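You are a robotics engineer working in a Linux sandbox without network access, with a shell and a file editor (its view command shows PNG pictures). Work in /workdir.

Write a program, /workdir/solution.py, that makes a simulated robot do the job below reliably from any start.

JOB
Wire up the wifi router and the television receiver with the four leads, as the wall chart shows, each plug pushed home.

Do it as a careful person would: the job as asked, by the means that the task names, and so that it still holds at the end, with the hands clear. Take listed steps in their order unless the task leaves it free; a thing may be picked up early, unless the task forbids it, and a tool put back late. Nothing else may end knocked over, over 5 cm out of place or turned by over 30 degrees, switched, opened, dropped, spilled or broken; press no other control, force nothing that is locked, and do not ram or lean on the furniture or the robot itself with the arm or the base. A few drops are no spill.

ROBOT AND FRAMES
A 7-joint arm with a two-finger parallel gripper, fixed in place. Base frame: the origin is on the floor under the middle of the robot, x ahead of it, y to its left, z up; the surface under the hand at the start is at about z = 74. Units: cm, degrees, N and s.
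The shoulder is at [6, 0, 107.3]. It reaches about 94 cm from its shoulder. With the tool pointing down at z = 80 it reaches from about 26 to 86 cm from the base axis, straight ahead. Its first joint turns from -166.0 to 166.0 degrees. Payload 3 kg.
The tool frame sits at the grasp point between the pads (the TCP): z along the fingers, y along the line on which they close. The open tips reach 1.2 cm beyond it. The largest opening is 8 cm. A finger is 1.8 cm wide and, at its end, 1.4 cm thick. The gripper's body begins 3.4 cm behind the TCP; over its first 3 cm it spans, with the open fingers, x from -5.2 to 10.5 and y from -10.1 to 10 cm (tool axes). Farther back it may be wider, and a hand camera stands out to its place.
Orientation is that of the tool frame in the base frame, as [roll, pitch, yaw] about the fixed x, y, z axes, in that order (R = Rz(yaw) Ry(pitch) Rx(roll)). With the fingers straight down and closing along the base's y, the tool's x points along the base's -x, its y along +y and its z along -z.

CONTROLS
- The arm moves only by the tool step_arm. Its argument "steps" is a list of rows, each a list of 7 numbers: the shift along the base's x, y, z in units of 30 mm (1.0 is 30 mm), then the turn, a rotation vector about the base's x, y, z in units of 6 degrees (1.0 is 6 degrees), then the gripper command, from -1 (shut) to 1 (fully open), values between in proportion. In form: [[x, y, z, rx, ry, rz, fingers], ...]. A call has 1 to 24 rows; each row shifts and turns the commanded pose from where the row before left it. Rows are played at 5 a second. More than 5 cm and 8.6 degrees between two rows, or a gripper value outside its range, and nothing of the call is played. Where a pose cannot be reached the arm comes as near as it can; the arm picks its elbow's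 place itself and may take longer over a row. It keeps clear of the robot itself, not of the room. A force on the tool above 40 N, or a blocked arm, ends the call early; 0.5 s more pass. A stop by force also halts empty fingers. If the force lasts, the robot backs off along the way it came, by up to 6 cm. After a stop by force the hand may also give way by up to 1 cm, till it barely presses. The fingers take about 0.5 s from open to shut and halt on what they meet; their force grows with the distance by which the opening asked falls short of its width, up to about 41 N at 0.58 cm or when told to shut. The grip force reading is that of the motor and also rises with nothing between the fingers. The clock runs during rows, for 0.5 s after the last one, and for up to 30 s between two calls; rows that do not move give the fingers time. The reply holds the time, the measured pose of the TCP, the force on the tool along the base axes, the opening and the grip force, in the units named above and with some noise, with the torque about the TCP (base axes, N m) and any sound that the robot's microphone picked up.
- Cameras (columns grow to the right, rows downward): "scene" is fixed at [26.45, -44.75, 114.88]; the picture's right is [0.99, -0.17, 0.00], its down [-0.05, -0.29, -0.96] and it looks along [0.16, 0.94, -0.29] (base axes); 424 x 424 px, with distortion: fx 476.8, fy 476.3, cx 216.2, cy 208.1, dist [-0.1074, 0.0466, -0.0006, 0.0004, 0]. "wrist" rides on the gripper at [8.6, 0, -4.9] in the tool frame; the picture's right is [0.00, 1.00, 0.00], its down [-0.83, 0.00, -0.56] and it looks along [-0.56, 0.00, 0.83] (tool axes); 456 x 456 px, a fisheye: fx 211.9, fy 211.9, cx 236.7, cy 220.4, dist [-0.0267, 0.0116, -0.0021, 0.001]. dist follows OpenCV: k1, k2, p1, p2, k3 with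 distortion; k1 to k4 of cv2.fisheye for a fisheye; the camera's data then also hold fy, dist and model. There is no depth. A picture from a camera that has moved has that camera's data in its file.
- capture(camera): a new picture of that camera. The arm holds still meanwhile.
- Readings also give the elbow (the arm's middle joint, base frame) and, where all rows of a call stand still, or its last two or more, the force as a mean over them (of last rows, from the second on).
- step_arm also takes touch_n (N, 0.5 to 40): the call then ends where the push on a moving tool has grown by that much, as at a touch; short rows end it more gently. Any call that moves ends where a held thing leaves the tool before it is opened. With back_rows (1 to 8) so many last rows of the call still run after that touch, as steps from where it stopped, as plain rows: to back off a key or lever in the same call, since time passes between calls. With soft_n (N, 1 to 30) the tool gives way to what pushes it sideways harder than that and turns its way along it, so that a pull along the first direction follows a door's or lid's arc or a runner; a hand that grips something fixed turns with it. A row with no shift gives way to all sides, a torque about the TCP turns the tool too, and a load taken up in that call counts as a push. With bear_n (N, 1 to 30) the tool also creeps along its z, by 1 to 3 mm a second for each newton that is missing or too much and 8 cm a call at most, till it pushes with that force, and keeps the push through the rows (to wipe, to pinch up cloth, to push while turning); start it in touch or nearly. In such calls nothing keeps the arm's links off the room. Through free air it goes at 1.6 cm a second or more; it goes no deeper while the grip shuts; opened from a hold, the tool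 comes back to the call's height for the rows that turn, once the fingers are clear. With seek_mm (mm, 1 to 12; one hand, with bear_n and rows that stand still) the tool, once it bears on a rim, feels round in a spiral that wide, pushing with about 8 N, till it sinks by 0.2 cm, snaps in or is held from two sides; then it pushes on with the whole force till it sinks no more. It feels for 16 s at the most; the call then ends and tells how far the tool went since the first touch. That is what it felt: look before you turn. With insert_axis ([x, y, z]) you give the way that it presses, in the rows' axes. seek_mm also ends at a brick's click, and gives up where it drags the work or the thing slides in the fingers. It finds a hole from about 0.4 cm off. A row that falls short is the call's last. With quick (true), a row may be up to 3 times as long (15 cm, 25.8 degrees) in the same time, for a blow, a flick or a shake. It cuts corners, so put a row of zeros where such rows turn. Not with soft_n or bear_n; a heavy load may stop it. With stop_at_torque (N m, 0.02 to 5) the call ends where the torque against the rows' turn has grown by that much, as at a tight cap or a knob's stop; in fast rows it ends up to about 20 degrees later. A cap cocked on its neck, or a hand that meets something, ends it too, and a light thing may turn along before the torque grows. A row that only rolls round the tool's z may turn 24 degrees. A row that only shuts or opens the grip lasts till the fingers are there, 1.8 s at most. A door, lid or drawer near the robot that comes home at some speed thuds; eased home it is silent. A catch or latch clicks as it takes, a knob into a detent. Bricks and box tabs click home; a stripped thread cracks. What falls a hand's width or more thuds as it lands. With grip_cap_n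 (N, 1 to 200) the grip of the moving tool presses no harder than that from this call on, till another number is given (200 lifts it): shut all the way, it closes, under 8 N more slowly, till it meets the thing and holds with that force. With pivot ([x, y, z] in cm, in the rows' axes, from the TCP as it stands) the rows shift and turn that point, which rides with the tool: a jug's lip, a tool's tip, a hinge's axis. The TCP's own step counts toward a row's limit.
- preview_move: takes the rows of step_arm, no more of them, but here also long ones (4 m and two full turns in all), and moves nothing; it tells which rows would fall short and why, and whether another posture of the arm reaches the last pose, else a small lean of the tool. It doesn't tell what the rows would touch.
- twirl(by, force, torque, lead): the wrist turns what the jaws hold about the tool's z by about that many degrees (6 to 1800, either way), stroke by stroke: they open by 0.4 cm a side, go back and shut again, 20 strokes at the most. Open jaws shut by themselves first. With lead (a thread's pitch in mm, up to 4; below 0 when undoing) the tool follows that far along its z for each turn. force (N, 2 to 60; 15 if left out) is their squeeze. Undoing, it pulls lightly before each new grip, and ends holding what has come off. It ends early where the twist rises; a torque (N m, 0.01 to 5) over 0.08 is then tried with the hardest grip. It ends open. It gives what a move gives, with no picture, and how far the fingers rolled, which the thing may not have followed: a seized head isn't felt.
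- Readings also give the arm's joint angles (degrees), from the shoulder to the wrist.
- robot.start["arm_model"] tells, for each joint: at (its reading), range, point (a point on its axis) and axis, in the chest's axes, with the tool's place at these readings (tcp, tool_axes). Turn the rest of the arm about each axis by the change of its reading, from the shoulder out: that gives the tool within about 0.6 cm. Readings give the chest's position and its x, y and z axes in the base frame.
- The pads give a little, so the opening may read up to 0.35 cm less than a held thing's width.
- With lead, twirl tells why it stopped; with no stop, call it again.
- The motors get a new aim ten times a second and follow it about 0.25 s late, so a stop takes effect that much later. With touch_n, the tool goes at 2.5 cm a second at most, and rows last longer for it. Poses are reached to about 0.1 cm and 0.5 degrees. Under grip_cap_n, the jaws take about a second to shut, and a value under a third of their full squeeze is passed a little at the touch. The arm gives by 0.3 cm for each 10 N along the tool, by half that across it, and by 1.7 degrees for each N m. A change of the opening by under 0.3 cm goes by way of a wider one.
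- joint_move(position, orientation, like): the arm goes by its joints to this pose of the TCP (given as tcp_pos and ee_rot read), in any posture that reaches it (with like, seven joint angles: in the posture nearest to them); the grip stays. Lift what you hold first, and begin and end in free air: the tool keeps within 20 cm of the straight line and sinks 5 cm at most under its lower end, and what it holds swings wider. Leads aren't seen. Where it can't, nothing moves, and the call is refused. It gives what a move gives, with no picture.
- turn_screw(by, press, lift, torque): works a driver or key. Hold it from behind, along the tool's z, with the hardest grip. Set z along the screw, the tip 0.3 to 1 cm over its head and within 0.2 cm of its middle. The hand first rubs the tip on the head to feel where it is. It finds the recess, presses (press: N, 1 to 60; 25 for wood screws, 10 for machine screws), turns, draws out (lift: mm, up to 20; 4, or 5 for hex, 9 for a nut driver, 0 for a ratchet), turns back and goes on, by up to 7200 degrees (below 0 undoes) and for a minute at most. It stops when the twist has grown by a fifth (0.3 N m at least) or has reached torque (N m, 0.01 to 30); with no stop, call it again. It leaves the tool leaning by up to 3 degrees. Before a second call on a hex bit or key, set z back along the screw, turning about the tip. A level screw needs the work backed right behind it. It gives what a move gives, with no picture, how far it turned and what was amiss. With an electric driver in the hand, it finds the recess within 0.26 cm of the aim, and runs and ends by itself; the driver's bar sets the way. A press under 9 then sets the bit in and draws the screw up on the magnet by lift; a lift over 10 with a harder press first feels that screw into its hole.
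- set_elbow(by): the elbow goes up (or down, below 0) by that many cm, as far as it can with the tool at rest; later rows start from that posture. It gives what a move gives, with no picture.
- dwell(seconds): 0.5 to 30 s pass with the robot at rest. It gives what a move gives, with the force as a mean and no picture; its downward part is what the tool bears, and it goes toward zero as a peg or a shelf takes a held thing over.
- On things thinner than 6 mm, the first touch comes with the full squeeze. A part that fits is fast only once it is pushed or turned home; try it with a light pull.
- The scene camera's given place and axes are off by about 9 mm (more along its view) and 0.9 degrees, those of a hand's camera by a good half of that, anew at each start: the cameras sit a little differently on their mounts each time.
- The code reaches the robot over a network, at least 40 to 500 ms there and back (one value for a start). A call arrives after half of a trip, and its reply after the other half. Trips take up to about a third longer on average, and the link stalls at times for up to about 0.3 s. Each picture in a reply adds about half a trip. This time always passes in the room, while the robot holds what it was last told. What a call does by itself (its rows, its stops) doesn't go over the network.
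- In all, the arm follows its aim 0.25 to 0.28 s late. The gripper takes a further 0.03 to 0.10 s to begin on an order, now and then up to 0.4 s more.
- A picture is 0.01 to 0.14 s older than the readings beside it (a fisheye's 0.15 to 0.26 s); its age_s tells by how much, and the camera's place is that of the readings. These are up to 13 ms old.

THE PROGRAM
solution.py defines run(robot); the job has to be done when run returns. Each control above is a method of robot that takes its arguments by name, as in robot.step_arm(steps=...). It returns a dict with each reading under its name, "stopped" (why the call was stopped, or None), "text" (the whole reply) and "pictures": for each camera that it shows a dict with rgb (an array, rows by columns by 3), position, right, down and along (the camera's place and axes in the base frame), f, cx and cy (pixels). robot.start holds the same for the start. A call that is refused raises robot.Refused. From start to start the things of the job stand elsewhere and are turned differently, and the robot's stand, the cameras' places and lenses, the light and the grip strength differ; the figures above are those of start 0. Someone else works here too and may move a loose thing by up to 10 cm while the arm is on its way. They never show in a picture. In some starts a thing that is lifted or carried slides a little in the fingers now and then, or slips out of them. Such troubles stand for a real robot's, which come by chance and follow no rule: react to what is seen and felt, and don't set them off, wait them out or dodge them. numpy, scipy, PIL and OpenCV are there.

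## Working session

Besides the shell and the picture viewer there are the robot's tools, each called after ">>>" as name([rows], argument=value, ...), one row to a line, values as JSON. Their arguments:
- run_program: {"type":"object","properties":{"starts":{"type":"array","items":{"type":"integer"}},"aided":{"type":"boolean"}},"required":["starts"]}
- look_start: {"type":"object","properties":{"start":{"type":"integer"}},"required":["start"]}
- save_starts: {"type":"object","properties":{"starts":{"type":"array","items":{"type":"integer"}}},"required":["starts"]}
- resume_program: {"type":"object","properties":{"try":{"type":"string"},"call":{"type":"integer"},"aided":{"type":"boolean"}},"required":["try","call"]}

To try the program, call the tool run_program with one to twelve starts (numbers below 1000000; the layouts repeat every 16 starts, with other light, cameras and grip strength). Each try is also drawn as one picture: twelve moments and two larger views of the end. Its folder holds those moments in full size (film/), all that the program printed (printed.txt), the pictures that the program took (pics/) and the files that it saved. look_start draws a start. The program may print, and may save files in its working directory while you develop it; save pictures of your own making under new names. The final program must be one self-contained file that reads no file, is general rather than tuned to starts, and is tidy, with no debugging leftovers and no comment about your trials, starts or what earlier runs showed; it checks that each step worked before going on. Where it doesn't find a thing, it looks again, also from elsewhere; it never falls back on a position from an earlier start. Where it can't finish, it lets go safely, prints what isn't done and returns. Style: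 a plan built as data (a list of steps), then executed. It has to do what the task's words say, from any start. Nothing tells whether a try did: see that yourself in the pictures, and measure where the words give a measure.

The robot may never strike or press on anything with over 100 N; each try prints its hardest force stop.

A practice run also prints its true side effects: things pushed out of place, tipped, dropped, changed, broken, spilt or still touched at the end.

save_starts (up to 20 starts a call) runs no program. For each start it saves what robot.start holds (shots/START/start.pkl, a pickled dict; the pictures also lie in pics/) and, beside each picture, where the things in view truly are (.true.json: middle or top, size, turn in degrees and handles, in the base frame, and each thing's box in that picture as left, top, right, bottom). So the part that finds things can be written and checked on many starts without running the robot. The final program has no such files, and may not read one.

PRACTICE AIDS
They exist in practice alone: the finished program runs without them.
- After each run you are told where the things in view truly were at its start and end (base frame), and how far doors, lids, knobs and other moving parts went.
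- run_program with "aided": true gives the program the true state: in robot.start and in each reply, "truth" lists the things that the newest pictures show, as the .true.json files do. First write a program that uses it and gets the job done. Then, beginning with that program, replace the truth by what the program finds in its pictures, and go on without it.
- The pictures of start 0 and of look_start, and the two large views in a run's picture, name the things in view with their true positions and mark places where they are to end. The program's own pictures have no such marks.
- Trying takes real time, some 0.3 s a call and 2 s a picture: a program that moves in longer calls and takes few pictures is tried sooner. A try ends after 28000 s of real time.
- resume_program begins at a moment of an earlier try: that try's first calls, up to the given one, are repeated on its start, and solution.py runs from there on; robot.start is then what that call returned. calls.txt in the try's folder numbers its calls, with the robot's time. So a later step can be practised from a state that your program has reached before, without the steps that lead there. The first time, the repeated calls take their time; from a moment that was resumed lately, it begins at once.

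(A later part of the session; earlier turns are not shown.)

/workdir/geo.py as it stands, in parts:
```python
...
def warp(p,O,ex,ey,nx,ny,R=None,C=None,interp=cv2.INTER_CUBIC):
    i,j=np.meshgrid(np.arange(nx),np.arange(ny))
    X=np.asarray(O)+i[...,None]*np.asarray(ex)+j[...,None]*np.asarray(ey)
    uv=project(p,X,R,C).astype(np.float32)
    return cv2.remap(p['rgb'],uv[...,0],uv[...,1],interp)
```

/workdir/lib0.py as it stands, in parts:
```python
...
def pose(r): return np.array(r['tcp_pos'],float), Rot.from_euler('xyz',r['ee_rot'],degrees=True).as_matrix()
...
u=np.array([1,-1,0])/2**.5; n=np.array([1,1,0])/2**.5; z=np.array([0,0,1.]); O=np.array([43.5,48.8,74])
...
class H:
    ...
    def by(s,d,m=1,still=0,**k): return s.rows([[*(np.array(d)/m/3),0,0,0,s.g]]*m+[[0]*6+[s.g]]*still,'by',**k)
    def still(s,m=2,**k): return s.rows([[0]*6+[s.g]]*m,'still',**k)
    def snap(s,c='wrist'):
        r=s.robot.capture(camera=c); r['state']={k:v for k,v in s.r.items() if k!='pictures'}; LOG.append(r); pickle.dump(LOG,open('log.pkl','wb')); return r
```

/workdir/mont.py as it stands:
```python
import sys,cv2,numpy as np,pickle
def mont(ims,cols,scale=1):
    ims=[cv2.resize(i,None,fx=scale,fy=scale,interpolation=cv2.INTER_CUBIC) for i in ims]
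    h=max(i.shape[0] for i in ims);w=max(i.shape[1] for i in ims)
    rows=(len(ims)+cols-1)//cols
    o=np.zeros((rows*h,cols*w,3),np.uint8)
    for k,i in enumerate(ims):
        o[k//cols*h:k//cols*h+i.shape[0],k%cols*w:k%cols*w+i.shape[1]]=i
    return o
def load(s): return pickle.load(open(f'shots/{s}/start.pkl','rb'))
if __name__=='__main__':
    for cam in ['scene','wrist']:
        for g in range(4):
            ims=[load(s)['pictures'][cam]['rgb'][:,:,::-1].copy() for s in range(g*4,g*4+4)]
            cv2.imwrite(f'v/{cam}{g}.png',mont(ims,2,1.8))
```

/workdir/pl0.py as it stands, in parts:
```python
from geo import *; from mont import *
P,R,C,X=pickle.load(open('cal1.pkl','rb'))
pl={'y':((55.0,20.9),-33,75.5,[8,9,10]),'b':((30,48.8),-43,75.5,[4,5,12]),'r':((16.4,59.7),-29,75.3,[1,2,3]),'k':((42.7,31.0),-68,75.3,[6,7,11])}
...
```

```bash
cd /workdir; head -22 runs/004_start0/printed.txt; cat > show.py <<'E'
from geo import *; from mont import *; import sys
L=pickle.load(open(sys.argv[1]+'/log.pkl','rb'))
idx=[int(a) for a in sys.argv[2].split(',')] if len(sys.argv)>2 else range(len(L))
ims=[]
for i in idx:
    c,p=list(L[i]['pictures'].items())[0]; im=p['rgb'][:,:,::-1]
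    if c=='wrist': im=im[::-1,::-1][50:230,130:310]; im=cv2.resize(im,(456,456),interpolation=cv2.INTER_CUBIC); im=np.clip(im*1.4,0,255).astype(np.uint8)
    im=im.copy(); cv2.putText(im,str(i),(5,20),0,.6,(0,255,0),2); ims.append(im)
cv2.imwrite('v/a.png',mont(ims,3))
E
python3 show.py runs/004_start0 0,2,3,4,5,6,7,8,9
```

```text
go[ 0. -8. 10.] t 2.4 [-0.04 -8.28 10.05] [-180.0, -0.2, -134.7] F [-0.3  0.7  0.7] gap 7.99 0.0   1.8
still t 3.1 [-0.06 -8.35  9.99] [179.9, -0.2, -134.9] F [ 1.   0.1 -0.5] gap 7.99 0.1  ['mean force: [-0.25, 0.13, -0.47]'] 0.6
still t 3.9 [-0.06 -8.34 10.  ] [179.9, -0.2, -134.9] F [-0.4 -0.6  0.2] gap 7.99 0.0  ['mean force: [-0.21, -0.17, -0.03]'] 0.6
still t 5.1 [-0.07 -8.34 10.  ] [179.9, -0.2, -134.9] F [ 1.   0.1 -0.2] gap 7.99 0.1  ['mean force: [-0.07, -0.01, -0.01]'] 0.9
go[ 0. -8. 10.] t 5.9 [ 1.000e-02 -7.970e+00  1.002e+01] [-179.6, 0.1, -134.9] F [ 0.3 -0.3  0.7] gap 7.99 0.0   1.3
still t 6.7 [-0.02 -7.98 10.01] [-179.7, 0.1, -134.9] F [-0.2 -0.2 -0.4] gap 7.99 0.0  ['mean force: [-0.09, -0.16, 0.21]'] 0.5
go[ 0. -8. 10.] t 7.5 [ 0.04 -7.9   9.93] [179.9, 0.2, -135.2] F [-0.3  0.6  0.1] gap 7.99 0.0   0.5
still t 8.3 [ 0.06 -7.91  9.92] [179.9, 0.2, -135.2] F [-0.2  0.4  0.1] gap 7.99 0.0  ['mean force: [0.52, -0.09, 0.27]'] 0.5
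go[ 0.  -8.   2.5] t 10.1 [ 0.08 -7.67  2.77] [179.9, 0.1, -135.2] F [-0.2 -0.5  0.1] gap 0.0 31.0  ['mean force: [0.09, 0.51, -0.56]'] 1.0
by t 12.4 [ 0.01 -7.73  1.21] [179.9, 0.0, -135.2] F [ 0.7  0.3 -0.6] gap 0.0 30.9 stopped in row 8: the force on the tool changed by as much as was asked; the commanded pose now lies on the row's line, as far along as the tool got ["stopped in row 8: the force on the tool changed by as much as was asked; the commanded pose now lies on the row's line, as far along as the tool got"] 1.4
still t 13.5 [ 0.01 -7.74  1.21] [179.9, 0.0, -135.2] F [-0.5  0.5  0. ] gap 0.0 31.7  ['mean force: [-0.14, -0.02, 0.19]'] 0.7
still t 14.7 [ 0.01 -7.73  1.21] [179.9, 0.0, -135.2] F [-0.3 -0.1 -0.4] gap 0.0 31.2  ['mean force: [-0.12, -0.03, 0.17]'] 0.7
by t 16.1 [ 0.06 -7.79  1.37] [179.9, 0.0, -135.2] F [ 0.4  0.4 -0.9] gap 0.0 31.5  ['mean force: [-0.05, -0.1, -0.03]'] 0.8
by t 17.5 [ 0.03 -7.86  1.57] [179.9, 0.0, -135.2] F [ 0.1 -0.2 -0.1] gap 0.0 31.3  ['mean force: [-0.23, 0.02, 0.16]'] 1.3
by t 18.9 [-0.04 -7.76  1.66] [179.9, 0.0, -135.2] F [-0.3 -0.4  0.1] gap 0.0 30.8  ['mean force: [-0.27, 0.01, -0.06]'] 0.8
by t 19.9 [-0.06 -7.87  7.66] [179.9, 0.1, -135.2] F [0.2 0.5 0.5] gap 0.0 30.7   0.5
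go[-16.33  -8.41   7.  ] t 22.1 [-16.36  -8.39   6.69] [-180.0, 9.7, -119.1] F [ 0.3  0.7 -0.2] gap 3.2 0.0  ['mean force: [-0.04, 0.19, 0.01]'] 1.3
go[-16.33  -8.41   1.5 ] t 23.8 [-16.35  -8.44   1.44] [179.9, 9.9, -118.6] F [-0.3  0.6  0. ] gap 3.2 0.0  ['mean force: [-0.11, -0.18, -0.11]'] 0.8
go[-16.33  -8.41   1.5 ] t 25.2 [-16.31  -8.37   1.55] [-179.7, 10.1, -119.0] F [-0.2 -0.4  0.1] gap 3.2 0.0  ['mean force: [-0.22, 0.28, 0.04]'] 0.7
still t 26.3 [-16.31  -8.37   1.55] [-179.7, 10.1, -119.0] F [ 0.1 -0.3  0. ] gap 1.21 40.3  ['mean force: [-0.21, 0.08, 0.19]'] 1.3
still t 27.3 [-16.31  -8.37   1.55] [-179.7, 10.1, -119.0] F [ 0.1  0.1 -0.7] gap 1.21 41.1  ['mean force: [-0.04, 0.21, -0.39]'] 1.2
go[-16.33  -8.41   5.  ] t 28.8 [-16.24  -8.53   5.22] [179.9, 9.9, -119.1] F [-0.5 -0.2 -0.3] gap 1.21 41.7  ['mean force: [-0.11, -0.14, 0.12]'] 2.5
```

View /workdir/v/a.png

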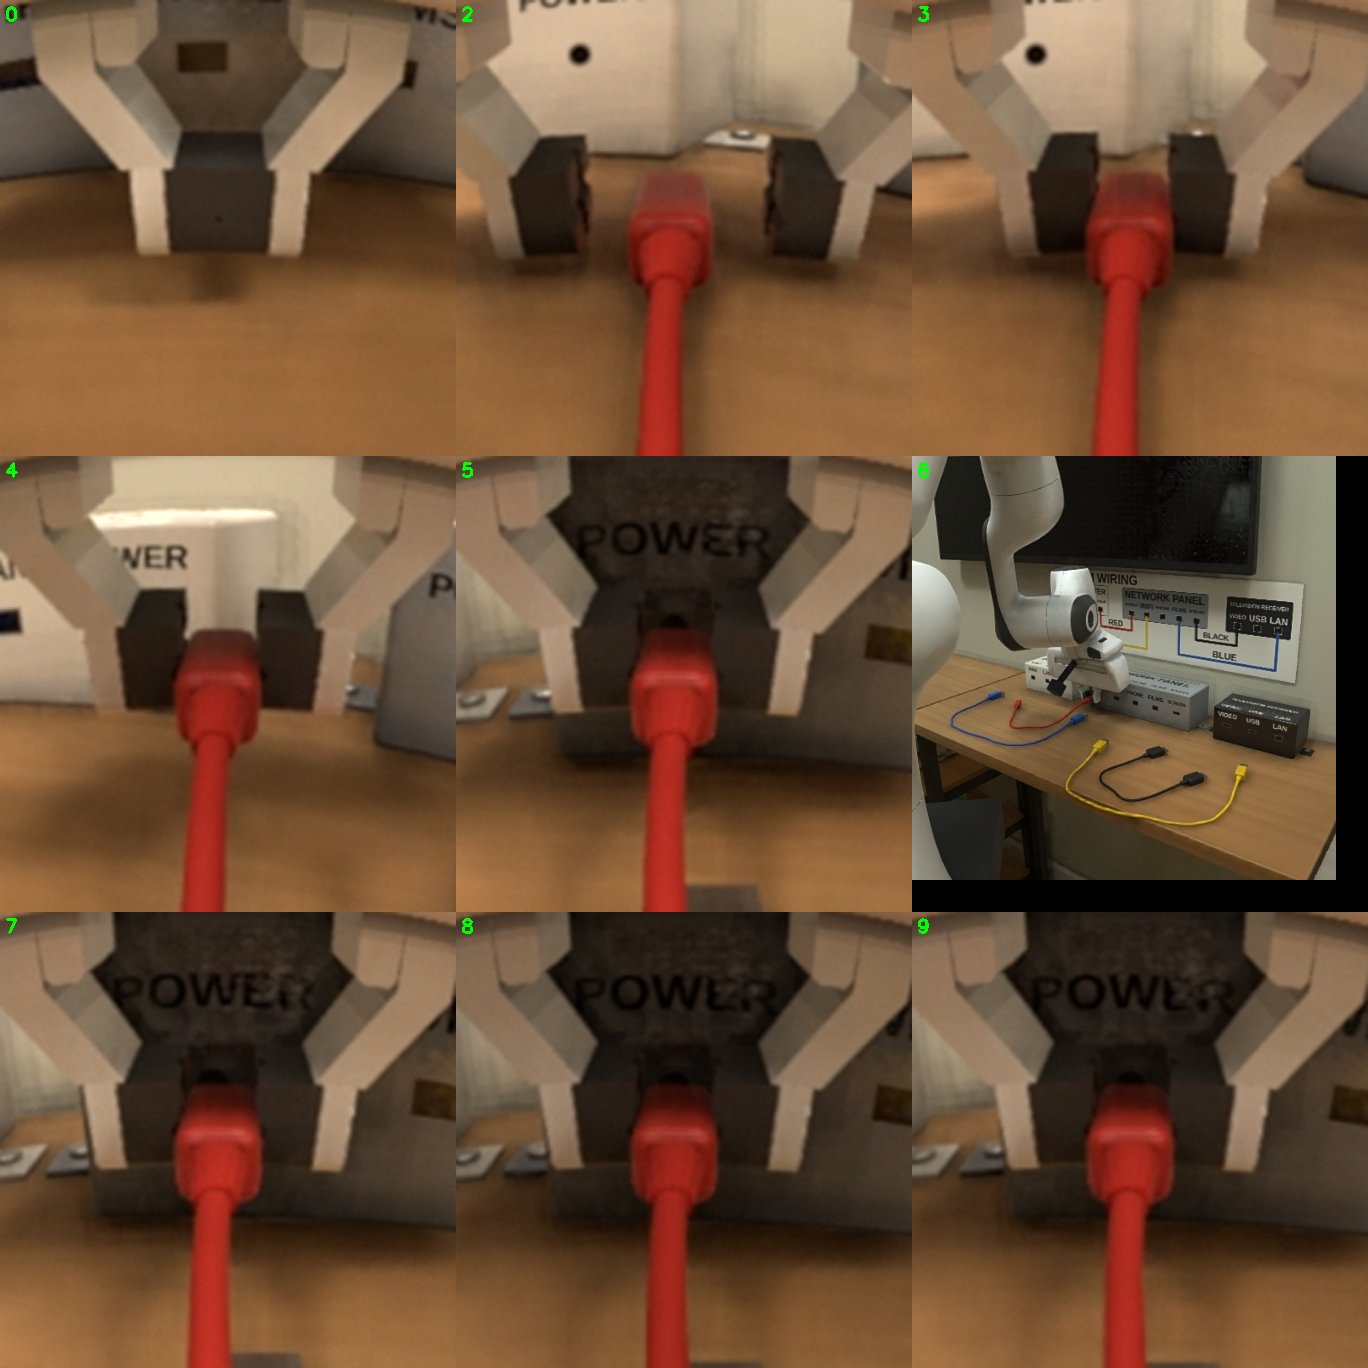

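```bash
cd /workdir; sed -n 24,34p runs/004_start0/calls.txt; cat lib0.py > solution.py; cat >> solution.py <<'E'
def run(robot):
    h=H(robot); h.g=-1
    h.by(1.0*n,4,touch_n=2)
    h.still(2,bear_n=15,seek_mm=4,insert_axis=list(n))
    h.still(3); h.snap()
    for i in range(6):
        r=h.by(.1*n,1,3)
        if np.array(r['force'])@n<-28: break
    h.snap()
    for i in range(14):
        r=h.by(-.1*n,1,3)
        if np.array(r['force'])@n>15: break
    h.snap()
E
```

```text
24 27.3 s step_arm
25 27.4 s capture
26 28.8 s step_arm
27 28.9 s capture
28 30.7 s step_arm
29 32.1 s step_arm
30 32.2 s capture
31 32.3 s capture
32 33.7 s step_arm
33 35.1 s step_arm
34 36.5 s step_arm
```

>>> resume_program(try="004_start0", call=29, aided=true)

```text
start 0: the program ran to its end; ended at 68 s after 26 calls; force stops 0; side effects: net red lead b is still touched; picture: runs/005_start0/film.png
truly, at the start (base frame, cm): yellow lead middle [37.5, 17.7, 74.2]; yellow plug middle [33.2, 35.0, 74.7], turned -33.0 degrees; yellow plug middle [55.0, 20.9, 74.7], turned -33.0 degrees; blue lead middle [12.2, 48.8, 74.3]; blue plug middle [11.0, 66.6, 74.7], turned -43.0 degrees; blue plug middle [30.0, 48.8, 74.7], turned -43.0 degrees; red lead middle [17.0, 49.5, 74.3]; red plug middle [16.4, 59.7, 74.6], turned -29.0 degrees; red plug middle [26.0, 54.4, 74.6], turned -29.0 degrees; black lead middle [36.8, 22.7, 74.3]; black plug middle [42.7, 31.0, 74.6], turned -68.0 degrees; black plug middle [46.8, 20.8, 74.6], turned -68.0 degrees
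truly, at the end (base frame, cm): yellow lead middle [37.5, 17.7, 74.2]; yellow plug middle [33.2, 35.0, 74.7], turned -33.0 degrees; yellow plug middle [55.0, 20.9, 74.7], turned -33.0 degrees; blue lead middle [12.2, 48.8, 74.3]; blue plug middle [11.0, 66.6, 74.7], turned -43.0 degrees; blue plug middle [30.0, 48.8, 74.7], turned -43.0 degrees; red lead middle [22.4, 49.5, 75.4]; red plug middle [17.0, 59.8, 74.6], turned -3.0 degrees; red plug middle [33.8, 54.0, 77.6], turned -45.0 degrees; black lead middle [36.8, 22.7, 74.3]; black plug middle [42.7, 31.0, 74.6], turned -68.0 degrees; black plug middle [46.8, 20.8, 74.6], turned -68.0 degrees
85, -3.1, 0.91]'] 1.5
by t 43.0 [-10.52  -2.83   4.49] [-179.6, 9.1, -135.0] F [ 1.9 -7.   2.5] gap 1.22 40.8  ['mean force: [-3.88, -5.69, 1.86]'] 1.5
by t 44.3 [-10.51  -2.82   4.49] [-179.6, 9.1, -134.9] F [-0.1 -8.   1.8] gap 1.22 41.1  ['mean force: [-5.4, -5.71, 2.22]'] 1.5
by t 45.7 [-10.51  -2.82   4.49] [-179.6, 9.0, -134.9] F [  1.3 -10.4   3. ] gap 1.22 41.0  ['mean force: [-6.4, -8.44, 2.91]'] 1.9
by t 47.1 [-10.51  -2.82   4.5 ] [-179.6, 8.9, -134.9] F [  0.6 -13.8   1.7] gap 1.22 41.0  ['mean force: [-8.73, -10.02, 2.33]'] 1.5
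by t 48.5 [-10.52  -2.81   4.5 ] [-179.5, 8.9, -134.9] F [  2.3 -17.3   4.2] gap 1.22 41.1  ['mean force: [-9.66, -13.62, 5.13]'] 1.3
by t 50.0 [-10.51  -2.82   4.5 ] [-179.6, 8.9, -134.9] F [  1.2 -14.8   4.5] gap 1.22 40.7  ['mean force: [-9.02, -11.26, 4.04]'] 1.7
by t 51.4 [-10.53  -2.82   4.49] [-179.6, 9.0, -135.0] F [  2.4 -12.9   3.5] gap 1.22 40.5  ['mean force: [-7.27, -10.74, 3.71]'] 1.8
by t 52.8 [-10.51  -2.82   4.49] [-179.6, 9.0, -134.9] F [  1.6 -10.3   2.4] gap 1.22 40.8  ['mean force: [-6.16, -8.27, 2.9]'] 1.6
by t 54.2 [-10.51  -2.82   4.49] [-179.6, 9.1, -135.0] F [ 0.9 -6.9  2.4] gap 1.22 41.1  ['mean force: [-3.45, -5.44, 1.59]'] 1.3
by t 55.6 [-10.52  -2.83   4.49] [-179.6, 9.2, -135.0] F [ 1.4 -3.4 -0.1] gap 1.22 40.7  ['mean force: [-1.11, -3.1, 0.72]'] 1.6
by t 57.0 [-10.52  -2.83   4.49] [-179.7, 9.2, -135.0] F [ 1.2 -4.   0.4] gap 1.22 41.0  ['mean force: [-1.25, -3.15, 0.74]'] 2.2
by t 58.4 [-10.52  -2.83   4.48] [-179.7, 9.3, -135.0] F [ 2.5  1.4 -0.7] gap 1.22 41.4  ['mean force: [2.19, -0.13, -0.3]'] 1.4
by t 59.7 [-10.52  -2.83   4.48] [-179.7, 9.3, -135.0] F [ 1.2  4.  -0.6] gap 1.22 41.0  ['mean force: [3.36, 2.14, -1.53]'] 1.2
by t 61.1 [-10.51  -2.84   4.48] [-179.7, 9.5, -135.0] F [ 1.2  7.4 -2.2] gap 1.22 41.3  ['mean force: [5.97, 5.08, -2.54]'] 1.2
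by t 62.5 [-10.51  -2.91   4.49] [-179.7, 9.3, -135.0] F [ 1.1  8.  -4.2] gap 1.22 40.5  ['mean force: [6.12, 5.05, -4.15]'] 1.9
by t 63.9 [-10.51  -3.1    4.49] [-179.7, 9.3, -135.0] F [ 1.4  8.3 -4.1] gap 1.22 40.6  ['mean force: [6.3, 4.41, -3.77]'] 1.8
by t 65.3 [-10.51  -3.14   4.49] [-179.7, 9.3, -135.0] F [ 0.5  8.1 -3.8] gap 1.22 40.4  ['mean force: [5.86, 5.23, -3.87]'] 1.6
by t 66.7 [-10.51  -3.2    4.47] [-179.7, 9.4, -135.0] F [ 0.6  8.1 -2.5] gap 1.22 41.1  ['mean force: [5.9, 5.47, -2.51]'] 1.3
by t 68.1 [-10.51  -3.2    4.47] [-179.7, 9.4, -135.0] F [ 0.1  7.1 -1.2] gap 1.22 41.0  ['mean force: [5.87, 5.21, -1.86]'] 1.5
```

```bash
cd /workdir; head -5 runs/005_start0/printed.txt; python3 show.py runs/005_start0 0,1,2
```

```text
by t 33.5 [-10.39  -3.8    4.09] [179.8, 10.1, -134.9] F [-0.  -1.8 -0.5] gap 1.22 40.6 stopped in row 4: the force on the tool changed by as much as was asked; the commanded pose now lies on the row's line, as far along as the tool got ["stopped in row 4: the force on the tool changed by as much as was asked; the commanded pose now lies on the row's line, as far along as the tool got"] 1.3
still t 38.9 [-10.52  -2.83   4.49] [-179.7, 9.3, -135.0] F [ 0.1 -1.3 -0.9] gap 1.22 40.9 stopped in row 2: it sank and bears again, or is held from two sides; the commanded pose is now the measured one ['mean force: [-5.35, -5.44, 1.52]', 'the tool went since the first touch: [0.57, 0.75, 0.43]', 'heard: snap', 'stopped in row 2: it sank and bears again, or is held from two sides; the commanded pose is now the measured one'] 9.8
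still t 40.0 [-10.52  -2.83   4.49] [-179.7, 9.3, -135.0] F [-0.2 -0.8  0.5] gap 1.22 40.9  ['mean force: [-0.19, -0.75, -0.33]'] 1.7
by t 41.6 [-10.52  -2.83   4.49] [-179.7, 9.2, -134.9] F [ 0.4 -4.3  0.4] gap 1.22 41.1  ['mean force: [-2.85, -3.1, 0.91]'] 1.5
by t 43.0 [-10.52  -2.83   4.49] [-179.6, 9.1, -135.0] F [ 1.9 -7.   2.5] gap 1.22 40.8  ['mean force: [-3.88, -5.69, 1.86]'] 1.5
```

View /workdir/v/a.png

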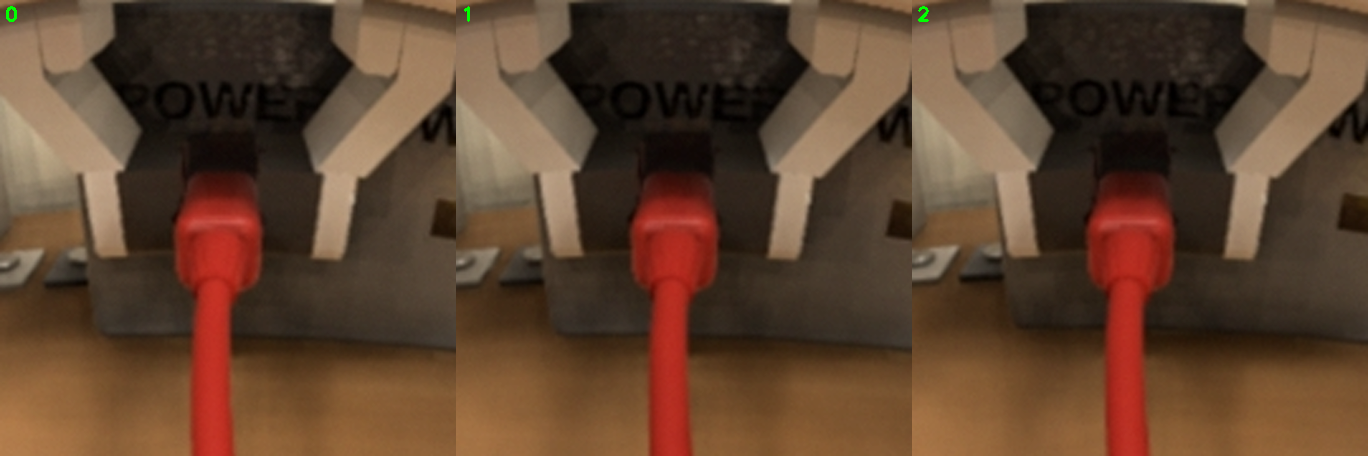

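```bash
cd /workdir; cat > m0.py <<'E'
from geo import *; from mont import *
P,R,C,X=pickle.load(open('cal1.pkl','rb'))
a=np.radians(-45.3); u=np.array([np.cos(a),np.sin(a),0]); n=np.array([-u[1],u[0],0]); z=np.array([0,0,1.]); O=np.array([X[5,0],X[5,1],73.8])
def view(i,org,ex,ey,w,h,a0,b0,sg,s=16):
    im=warp(P[i],org,ex/s,ey/s,w*s,h*s,R[i],C[i])[:,:,::-1].copy(); im=np.clip(im*1.3,0,255).astype(np.uint8)
    for x in range(0,w,5): cv2.line(im,(x*s,0),(x*s,h*s),(0,255,0),1); cv2.putText(im,str(x+a0),(x*s,12),0,.45,(0,0,255))
    for y in range(0,h,5): cv2.line(im,(0,y*s),(w*s,y*s),(0,255,0),1); cv2.putText(im,str(b0-y),(0,y*s+12),0,.45,(0,0,255))
    return im
ims=[view(0,O-45*u+15*n+7.2*z,u,-n,90,18,-45,15,1),view(13,O-45*u+10*z,u,-z,90,12,-45,10,1),view(0,O-45*u+10*n+35*z,u,-z,90,30,-45,35,1),view(0,O-45*u+5*n,u,-n,90,36,-45,5,1)]
cv2.imwrite('v/a.png',np.vstack(ims))
# triangulate a few chart points from two views
E
python3 m0.py
```

```text
(no output)
```

View /workdir/v/a.png

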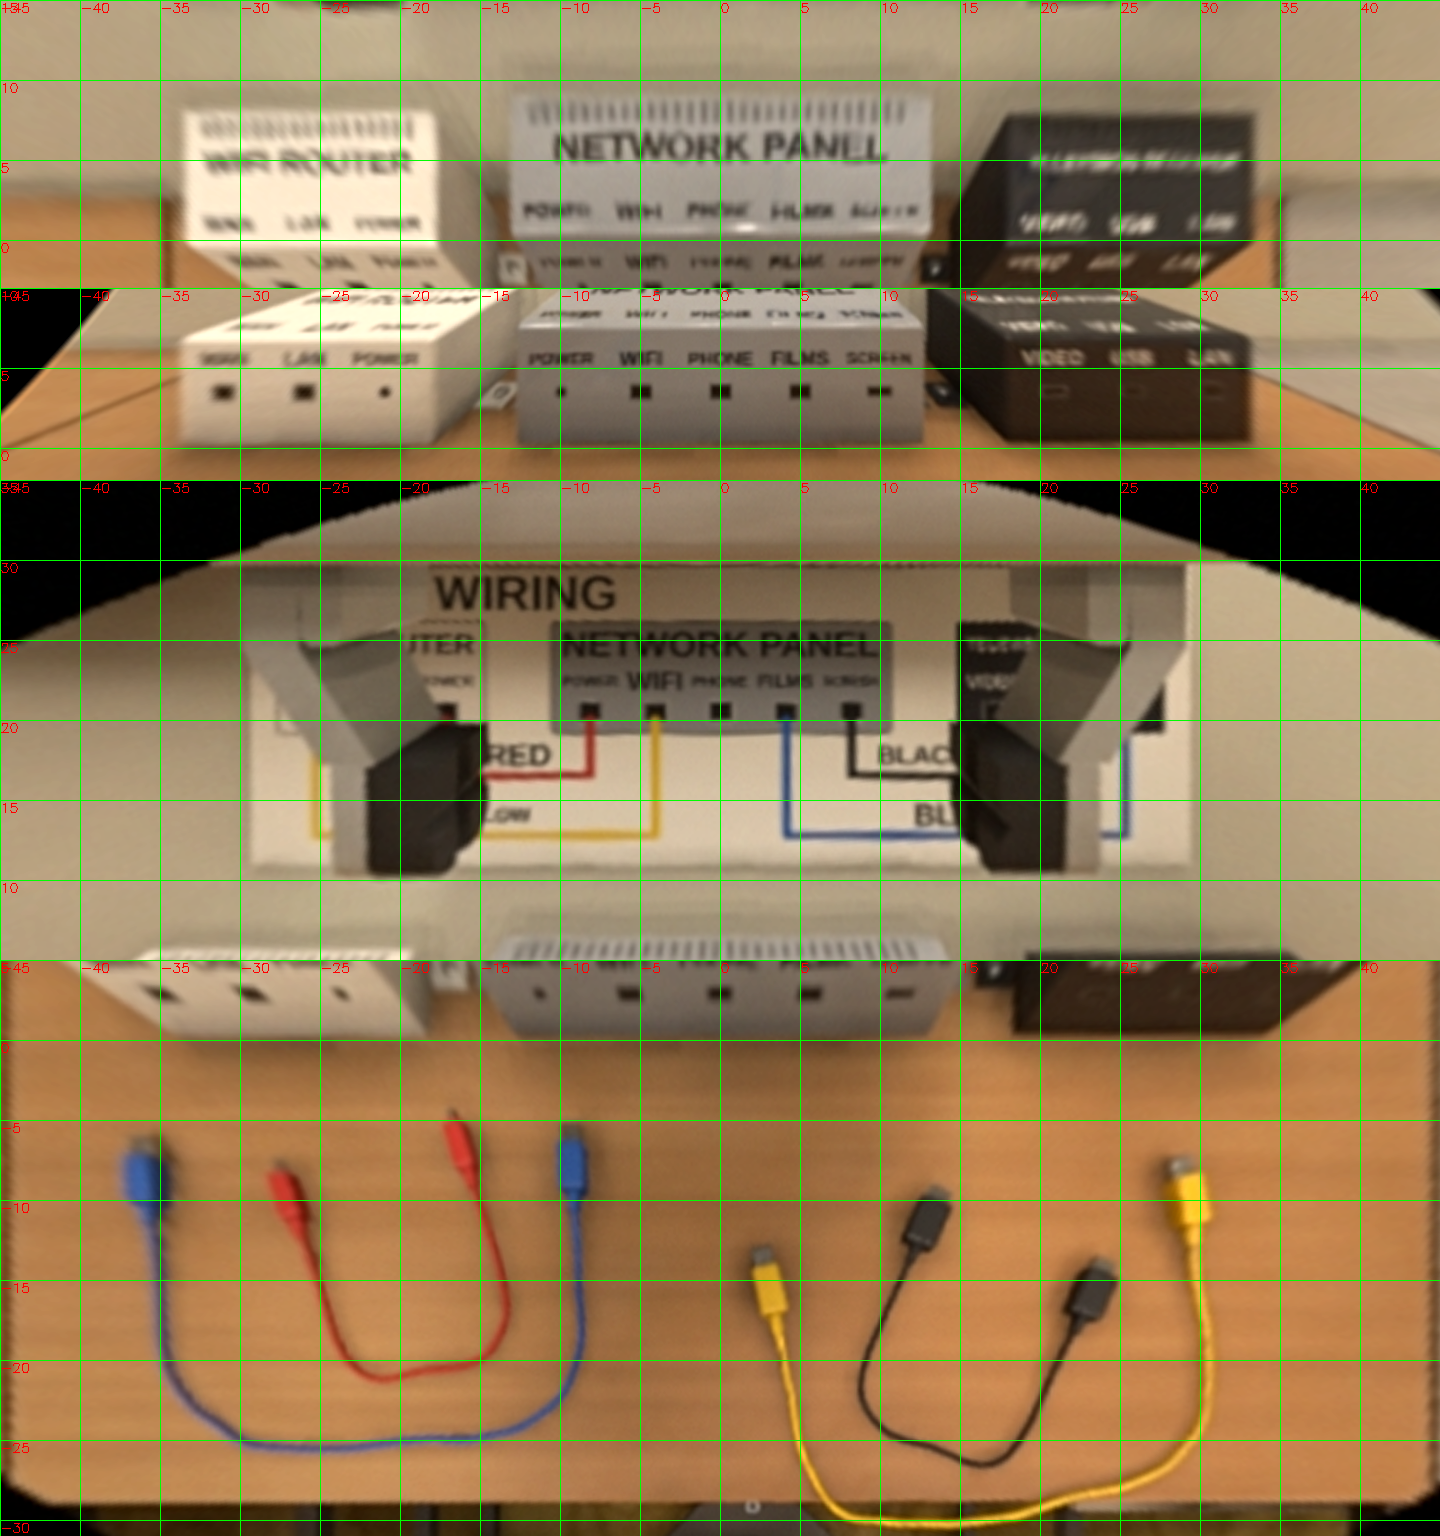

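```bash
cd /workdir; mkdir -p src; cat > src/a_head.py <<'E'
"""Wire the router and the television receiver to the network panel as the wall chart shows.

Lengths are in cm and angles in degrees. The bench frame has its origin on the desk under the
panel's middle socket: x runs along the boxes to the right, y into the wall and z up. A heading
is a turn about z, zero facing the wall.
"""
from dataclasses import dataclass, field, replace
from itertools import combinations

import cv2
import numpy as np
from scipy import ndimage
from scipy.optimize import least_squares
from scipy.spatial.transform import Rotation

UP = np.array([0.0, 0.0, 1.0])
INWARD = np.array([0.0, 1.0, 0.0])
ROUGH_DESK_Z = 74.0

# The equipment, in the bench frame.
SOCKET_Z = 3.6
SOCKETS = {
    "router WAN": (-31.0, "network"), "router LAN": (-26.0, "network"), "router POWER": (-21.0, "power"),
    "panel POWER": (-10.0, "power"), "panel WIFI": (-5.0, "network"), "panel PHONE": (0.0, "network"),
    "panel FILMS": (5.0, "network"), "panel SCREEN": (10.0, "video"),
    "receiver VIDEO": (21.0, "video"), "receiver USB": (26.0, "usb"), "receiver LAN": (31.0, "network"),
}
MOUTHS = {"network": (1.4, 1.0), "power": (0.75, 0.75), "video": (1.6, 0.62), "usb": (1.45, 0.65)}
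WALL_Y = 10.0

# Coarse look of the bench: x range, y range, z range, samples along each, brightness, warmth.
PATCHES = [
    ((-32, -20), (1.5, 6.5), (7, 7), (6, 3, 1), 1.0, 0.2),
    ((-32, -20), (0, 0), (1.5, 5.5), (6, 1, 2), 0.8, 0.3),
    ((-11, 11), (1.5, 6.5), (7.5, 7.5), (8, 3, 1), 0.6, 0.0),
    ((-11, 11), (0, 0), (1.5, 5.5), (8, 1, 2), 0.4, 0.2),
    ((20, 32), (1.5, 6.5), (7, 7), (6, 3, 1), 0.2, 0.1),
    ((20, 32), (0, 0), (1.5, 5.5), (6, 1, 2), 0.15, 0.4),
    ((-42, 42), (-26, -2), (0, 0), (12, 4, 1), 0.5, 1.0),
    ((-40, 40), (-1.5, -1.5), (0, 0), (16, 1, 1), 0.45, 1.0),
    ((-40, 40), (WALL_Y, WALL_Y), (9.5, 9.5), (16, 1, 1), 0.65, 0.3),
    ((-27, 27), (WALL_Y, WALL_Y), (15, 15), (10, 1, 1), 0.7, 0.3),
    ((-9, 9), (WALL_Y, WALL_Y), (21, 24), (4, 1, 2), 0.35, 0.2),
    ((17, 26), (WALL_Y, WALL_Y), (21, 24), (4, 1, 2), 0.18, 0.2),
]


class Trouble(Exception):
    """A step did not work out."""


def turn(axis, degrees):
    return Rotation.from_euler(axis, degrees, degrees=True).as_matrix()


def wrap(degrees):
    return (degrees + 180.0) % 360.0 - 180.0


def unit(vector):
    return vector / (np.linalg.norm(vector, axis=-1, keepdims=True) + 1e-12)


@dataclass(frozen=True)
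class Pose:
    """A place and the axes (columns) of a frame."""
    at: np.ndarray
    axes: np.ndarray

    def __matmul__(self, other):
        return Pose(self.apply(other.at), self.axes @ other.axes)

    def apply(self, points):
        return np.asarray(points, float) @ self.axes.T + self.at

    def inverse(self):
        return Pose(-self.at @ self.axes, self.axes.T)

    def shifted(self, by):
        return Pose(self.at + by, self.axes)


def small_pose(six):
    """The pose of a shift and a rotation vector in degrees."""
    return Pose(np.array(six[:3], float), Rotation.from_rotvec(six[3:6], degrees=True).as_matrix())


def hand_pose(at, heading=0.0, lean=0.0):
    """Fingers down, the camera behind them looking along the heading, the wrist leaning back."""
    down = np.array([[0.0, -1.0, 0.0], [-1.0, 0.0, 0.0], [0.0, 0.0, -1.0]])
    return Pose(np.array(at, float), turn("z", heading) @ turn("x", lean) @ down)


E
cat > src/b_view.py <<'E'
# ---------------------------------------------------------------------------------- pictures

@dataclass(frozen=True)
class View:
    """A picture with its lens and the pose of its camera."""
    rgb: np.ndarray
    lens: dict
    pose: Pose
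    hand: Pose = None

    @staticmethod
    def of(picture, hand=None):
        left, _, right = np.linalg.svd(np.array([picture[k] for k in ("right", "down", "along")], float).T)
        lens = {k: picture.get(k) for k in ("f", "fy", "cx", "cy", "dist", "model")}
        return View(np.asarray(picture["rgb"], np.float32), lens,
                    Pose(np.array(picture["position"], float), left @ right), hand)

    def project(self, points):
        local = (np.asarray(points, float) - self.pose.at) @ self.pose.axes
        x, y, z = local[..., 0], local[..., 1], local[..., 2]
        k = self.lens["dist"] if self.lens["dist"] is not None else np.zeros(5)
        if self.lens["model"] == "fisheye":
            radius = np.hypot(x, y) + 1e-9
            angle = np.arctan2(radius, z)
            square = angle * angle
            scale = angle * (1 + square * (k[0] + square * (k[1] + square * (k[2] + square * k[3])))) / radius
        else:
            z = np.maximum(z, 1e-3)
            square = np.minimum((x * x + y * y) / (z * z), 1.0)
            scale = (1 + square * (k[0] + square * k[1])) / z
        return np.stack([x * scale * self.lens["f"] + self.lens["cx"],
                         y * scale * (self.lens["fy"] or self.lens["f"]) + self.lens["cy"]], -1)

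    def inside(self, pixels):
        rows, columns = self.rgb.shape[:2]
        x, y = pixels[..., 0], pixels[..., 1]
        within = (x > 1) & (y > 1) & (x < columns - 2) & (y < rows - 2)
        if self.lens["model"] == "fisheye":
            within &= np.hypot(x - self.lens["cx"], y - self.lens["cy"]) < 1.06 * self.lens["f"]
        return within

    def sees(self, points, gap=None):
        """Whether points are in the picture and, with the fingers' gap given, not behind the hand."""
        seen = self.inside(self.project(points))
        if self.hand is not None and gap is not None:
            into_hand = self.hand.inverse()
            eye = into_hand.apply(self.pose.at)
            ray = into_hand.apply(points) - eye
            seen &= ray[..., 2] > -0.27 * ray[..., 0]
            for x in (1.2, -1.2):
                _, y, z = np.moveaxis(eye + ray * ((x - eye[0]) / np.minimum(ray[..., :1], -1e-6)), -1, 0)
                outer = gap / 2 + 1.8 + np.clip(-0.6 - z, 0.0, 3.0)
                seen &= ~((z < 1.65) & (np.abs(y) > gap / 2 - 0.4) & (np.abs(y) < outer))
        return seen

    def sample(self, points, image=None, how=cv2.INTER_LINEAR):
        """The image at a 2D array of points."""
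        pixels = self.project(points).astype(np.float32)
        return cv2.remap(self.rgb if image is None else image, pixels[..., 0], pixels[..., 1], how)


def grid(xs, ys, zs):
    return np.stack(np.meshgrid(xs, ys, zs, indexing="ij"), -1).squeeze()


def peak(score):
    """The place of a 2D array's maximum, to a fraction of a cell, and its value."""
    i, j = np.unravel_index(score.argmax(), score.shape)
    if not (0 < i < score.shape[0] - 1 and 0 < j < score.shape[1] - 1):
        return np.array([i, j], float), 0.0
    lines = score[i - 1:i + 2, j], score[i, j - 1:j + 2]
    return np.array([i, j]) + [0.5 * (a - c) / min(a - 2 * b + c, -1e-9) for a, b, c in lines], score[i, j]


E
cat > src/c_bench.py <<'E'
# ---------------------------------------------------------------------------------- the bench

def bench_likeness(views, places):
    """How well the pictures fit a bench at each place (x, y, heading), from -1 to 1."""
    points, wanted = [], []
    for xs, ys, zs, counts, brightness, warmth in PATCHES:
        patch = grid(*(np.linspace(*span, count) for span, count in zip((xs, ys, zs), counts))).reshape(-1, 3)
        points.append(patch)
        wanted.append(np.tile([np.log(brightness), warmth], (len(patch), 1)))
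    points, wanted = np.vstack(points), np.vstack(wanted).astype(np.float32)
    total, weight = np.zeros(len(places)), np.zeros(len(places))
    for view in views:
        logs = np.log(cv2.GaussianBlur(view.rgb, (0, 0), 1.5) + 8.0)
        tones = np.dstack([logs.mean(2), logs[..., 0] - logs[..., 2]])
        for first in range(0, len(places), 2000):
            part = slice(first, first + 2000)
            x, y, heading = places[part].T[..., None]
            cos, sin = np.cos(np.radians(heading)), np.sin(np.radians(heading))
            world = np.stack(np.broadcast_arrays(x + cos * points[:, 0] - sin * points[:, 1],
                                                 y + sin * points[:, 0] + cos * points[:, 1],
                                                 ROUGH_DESK_Z + points[:, 2]), -1)
            pixels = view.project(world).astype(np.float32)
            seen = view.inside(pixels)
            if view.hand is not None:
                seen &= pixels[..., 1] < view.lens["cy"] + 0.7 * view.lens["f"]
            seen = seen[..., None].astype(np.float32)
            count = seen.sum(1, keepdims=True) + 1e-3
            found = cv2.remap(tones, pixels[..., 0], pixels[..., 1], cv2.INTER_LINEAR)
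            a, b = ((v - (v * seen).sum(1, keepdims=True) / count) * seen for v in (found, wanted))
            match = (a * b).sum(1) / np.sqrt(((a * a).sum(1) + 1.0) * ((b * b).sum(1) + 1.0))
            share = count.ravel() / len(points)
            total[part] += match.mean(1) * share
            weight[part] += share
    return total / np.maximum(weight, 0.6 * len(views))


def locate_bench(views):
    """Search all round the robot for the row of boxes; gives its pose in the base frame and the fit."""
    aside, ahead, heading = grid(np.arange(-45, 46, 3.0), np.arange(39, 94, 3.0),
                                 np.arange(-180, 180, 5.0)).reshape(-1, 3).T
    cos, sin = np.cos(np.radians(heading)), np.sin(np.radians(heading))
    places = np.c_[cos * aside - sin * ahead, sin * aside + cos * ahead, heading]
    steps = grid(*[np.arange(-2.0, 3.0)] * 3).reshape(-1, 3)
    for keep, size in ((20, 1.2), (3, 0.5), (1, 0.25)):
        best = places[np.argsort(-bench_likeness(views, places))[:keep]]
        places = (best[:, None] + steps * size).reshape(-1, 3)
    fits = bench_likeness(views, places)
    x, y, heading = places[fits.argmax()]
    return Pose(np.array([x, y, ROUGH_DESK_Z]), turn("z", heading)), fits.max()


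E
cat > t_find.py <<'E'
import pickle,time,sys
exec(''.join(open(f'src/{f}.py').read() for f in ['a_head','b_view','c_bench']))
from mont import *
ims=[]
for s in range(16):
    st=load(s); hand=Pose(np.array(st['tcp_pos']),Rotation.from_euler('xyz',st['ee_rot'],degrees=True).as_matrix())
    vs=[View.of(st['pictures']['scene']),View.of(st['pictures']['wrist'],hand)]
    t=time.time(); out=[]
    for v in (vs,vs[:1],vs[1:]):
        b,f=locate_bench(v); out.append(f"{b.at[:2].round(1)} {np.degrees(np.arctan2(b.axes[1,0],b.axes[0,0])):.1f} {f:.2f}")
        if len(v)==2: B=b; dt=time.time()-t
    print(s,' | '.join(out),round(dt,1),B.inverse().at.round(1))
    ims.append(vs[0].sample(B.apply(grid(np.arange(-40,40,.2),WALL_Y,np.arange(36,-4,-.2)).transpose(1,0,2)))[:,:,::-1].astype(np.uint8))
cv2.imwrite('v/a.png',mont(ims,4))
E
python3 t_find.py
```

```text
0 [43. 50.] -46.2 0.87 | [44.3 45.4] -44.5 0.88 | [43.6 49.3] -46.0 0.90 3.7 [  6.4 -65.6 -74. ]
1 [54.  45.7] -44.5 0.87 | [53.5 47.7] -43.5 0.87 | [54.5 44.8] -44.5 0.90 4.5 [ -6.4 -70.4 -74. ]
2 [46.  53.3] -46.5 0.87 | [45.9 54.5] -46.9 0.88 | [45.2 52.8] -45.0 0.87 3.5 [  6.9 -70.  -74. ]
3 [35.4 47.8] -44.8 0.90 | [34.9 48.3] -45.0 0.91 | [34.4 48.9] -44.8 0.89 4.0 [  8.5 -58.8 -74. ]
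4 [42.4 55.9] -44.0 0.88 | [42.6 55.9] -44.0 0.90 | [41.2 55.9] -45.8 0.86 4.3 [  8.4 -69.7 -74. ]
5 [47.3 48.3] -46.0 0.88 | [46.7 47.9] -45.7 0.92 | [48.1 49.1] -47.0 0.88 4.0 [  1.8 -67.6 -74. ]
6 [33.4 58.4] -45.5 0.87 | [34.5 58.6] -45.2 0.93 | [35.3 55.2] -46.2 0.84 3.4 [ 18.2 -64.8 -74. ]
7 [45.  37.5] -46.5 0.84 | [43.9 37. ] -46.0 0.91 | [46.2 39. ] -44.3 0.84 3.6 [ -3.8 -58.5 -74. ]
8 [46. 45.] -45.5 0.88 | [47.2 45.5] -45.5 0.91 | [46.  44.5] -46.7 0.84 3.6 [ -0.1 -64.3 -74. ]
9 [51.4 52.1] -45.0 0.82 | [52.8 49.7] -43.8 0.92 | [51.2 53.3] -44.2 0.76 4.4 [  0.5 -73.2 -74. ]
10 [48.1 49. ] -44.5 0.88 | [47.8 48.8] -44.0 0.92 | [50.2 47.9] -44.3 0.85 4.5 [  0.1 -68.7 -74. ]
11 [47.9 44.3] -45.2 0.84 | [48.5 45.1] -44.3 0.92 | [45.9 43.4] -45.5 0.85 3.7 [ -2.3 -65.2 -74. ]
12 [50.4 55.4] -45.5 0.85 | [53.3 54. ] -44.3 0.89 | [48.4 57. ] -45.7 0.87 3.7 [  4.2 -74.8 -74. ]
13 [38.2 50.4] -44.5 0.81 | [37.9 49.3] -44.8 0.87 | [37.9 51.4] -44.2 0.77 3.9 [  8.1 -62.7 -74. ]
14 [35.6 57.3] -47.6 0.85 | [37.  58.2] -45.5 0.87 | [36.1 55.2] -46.0 0.88 4.0 [ 18.3 -64.9 -74. ]
15 [44.3 49.6] -44.8 0.88 | [44.6 49.7] -44.5 0.92 | [43.8 49.6] -45.0 0.84 4.6 [  3.5 -66.4 -74. ]
```

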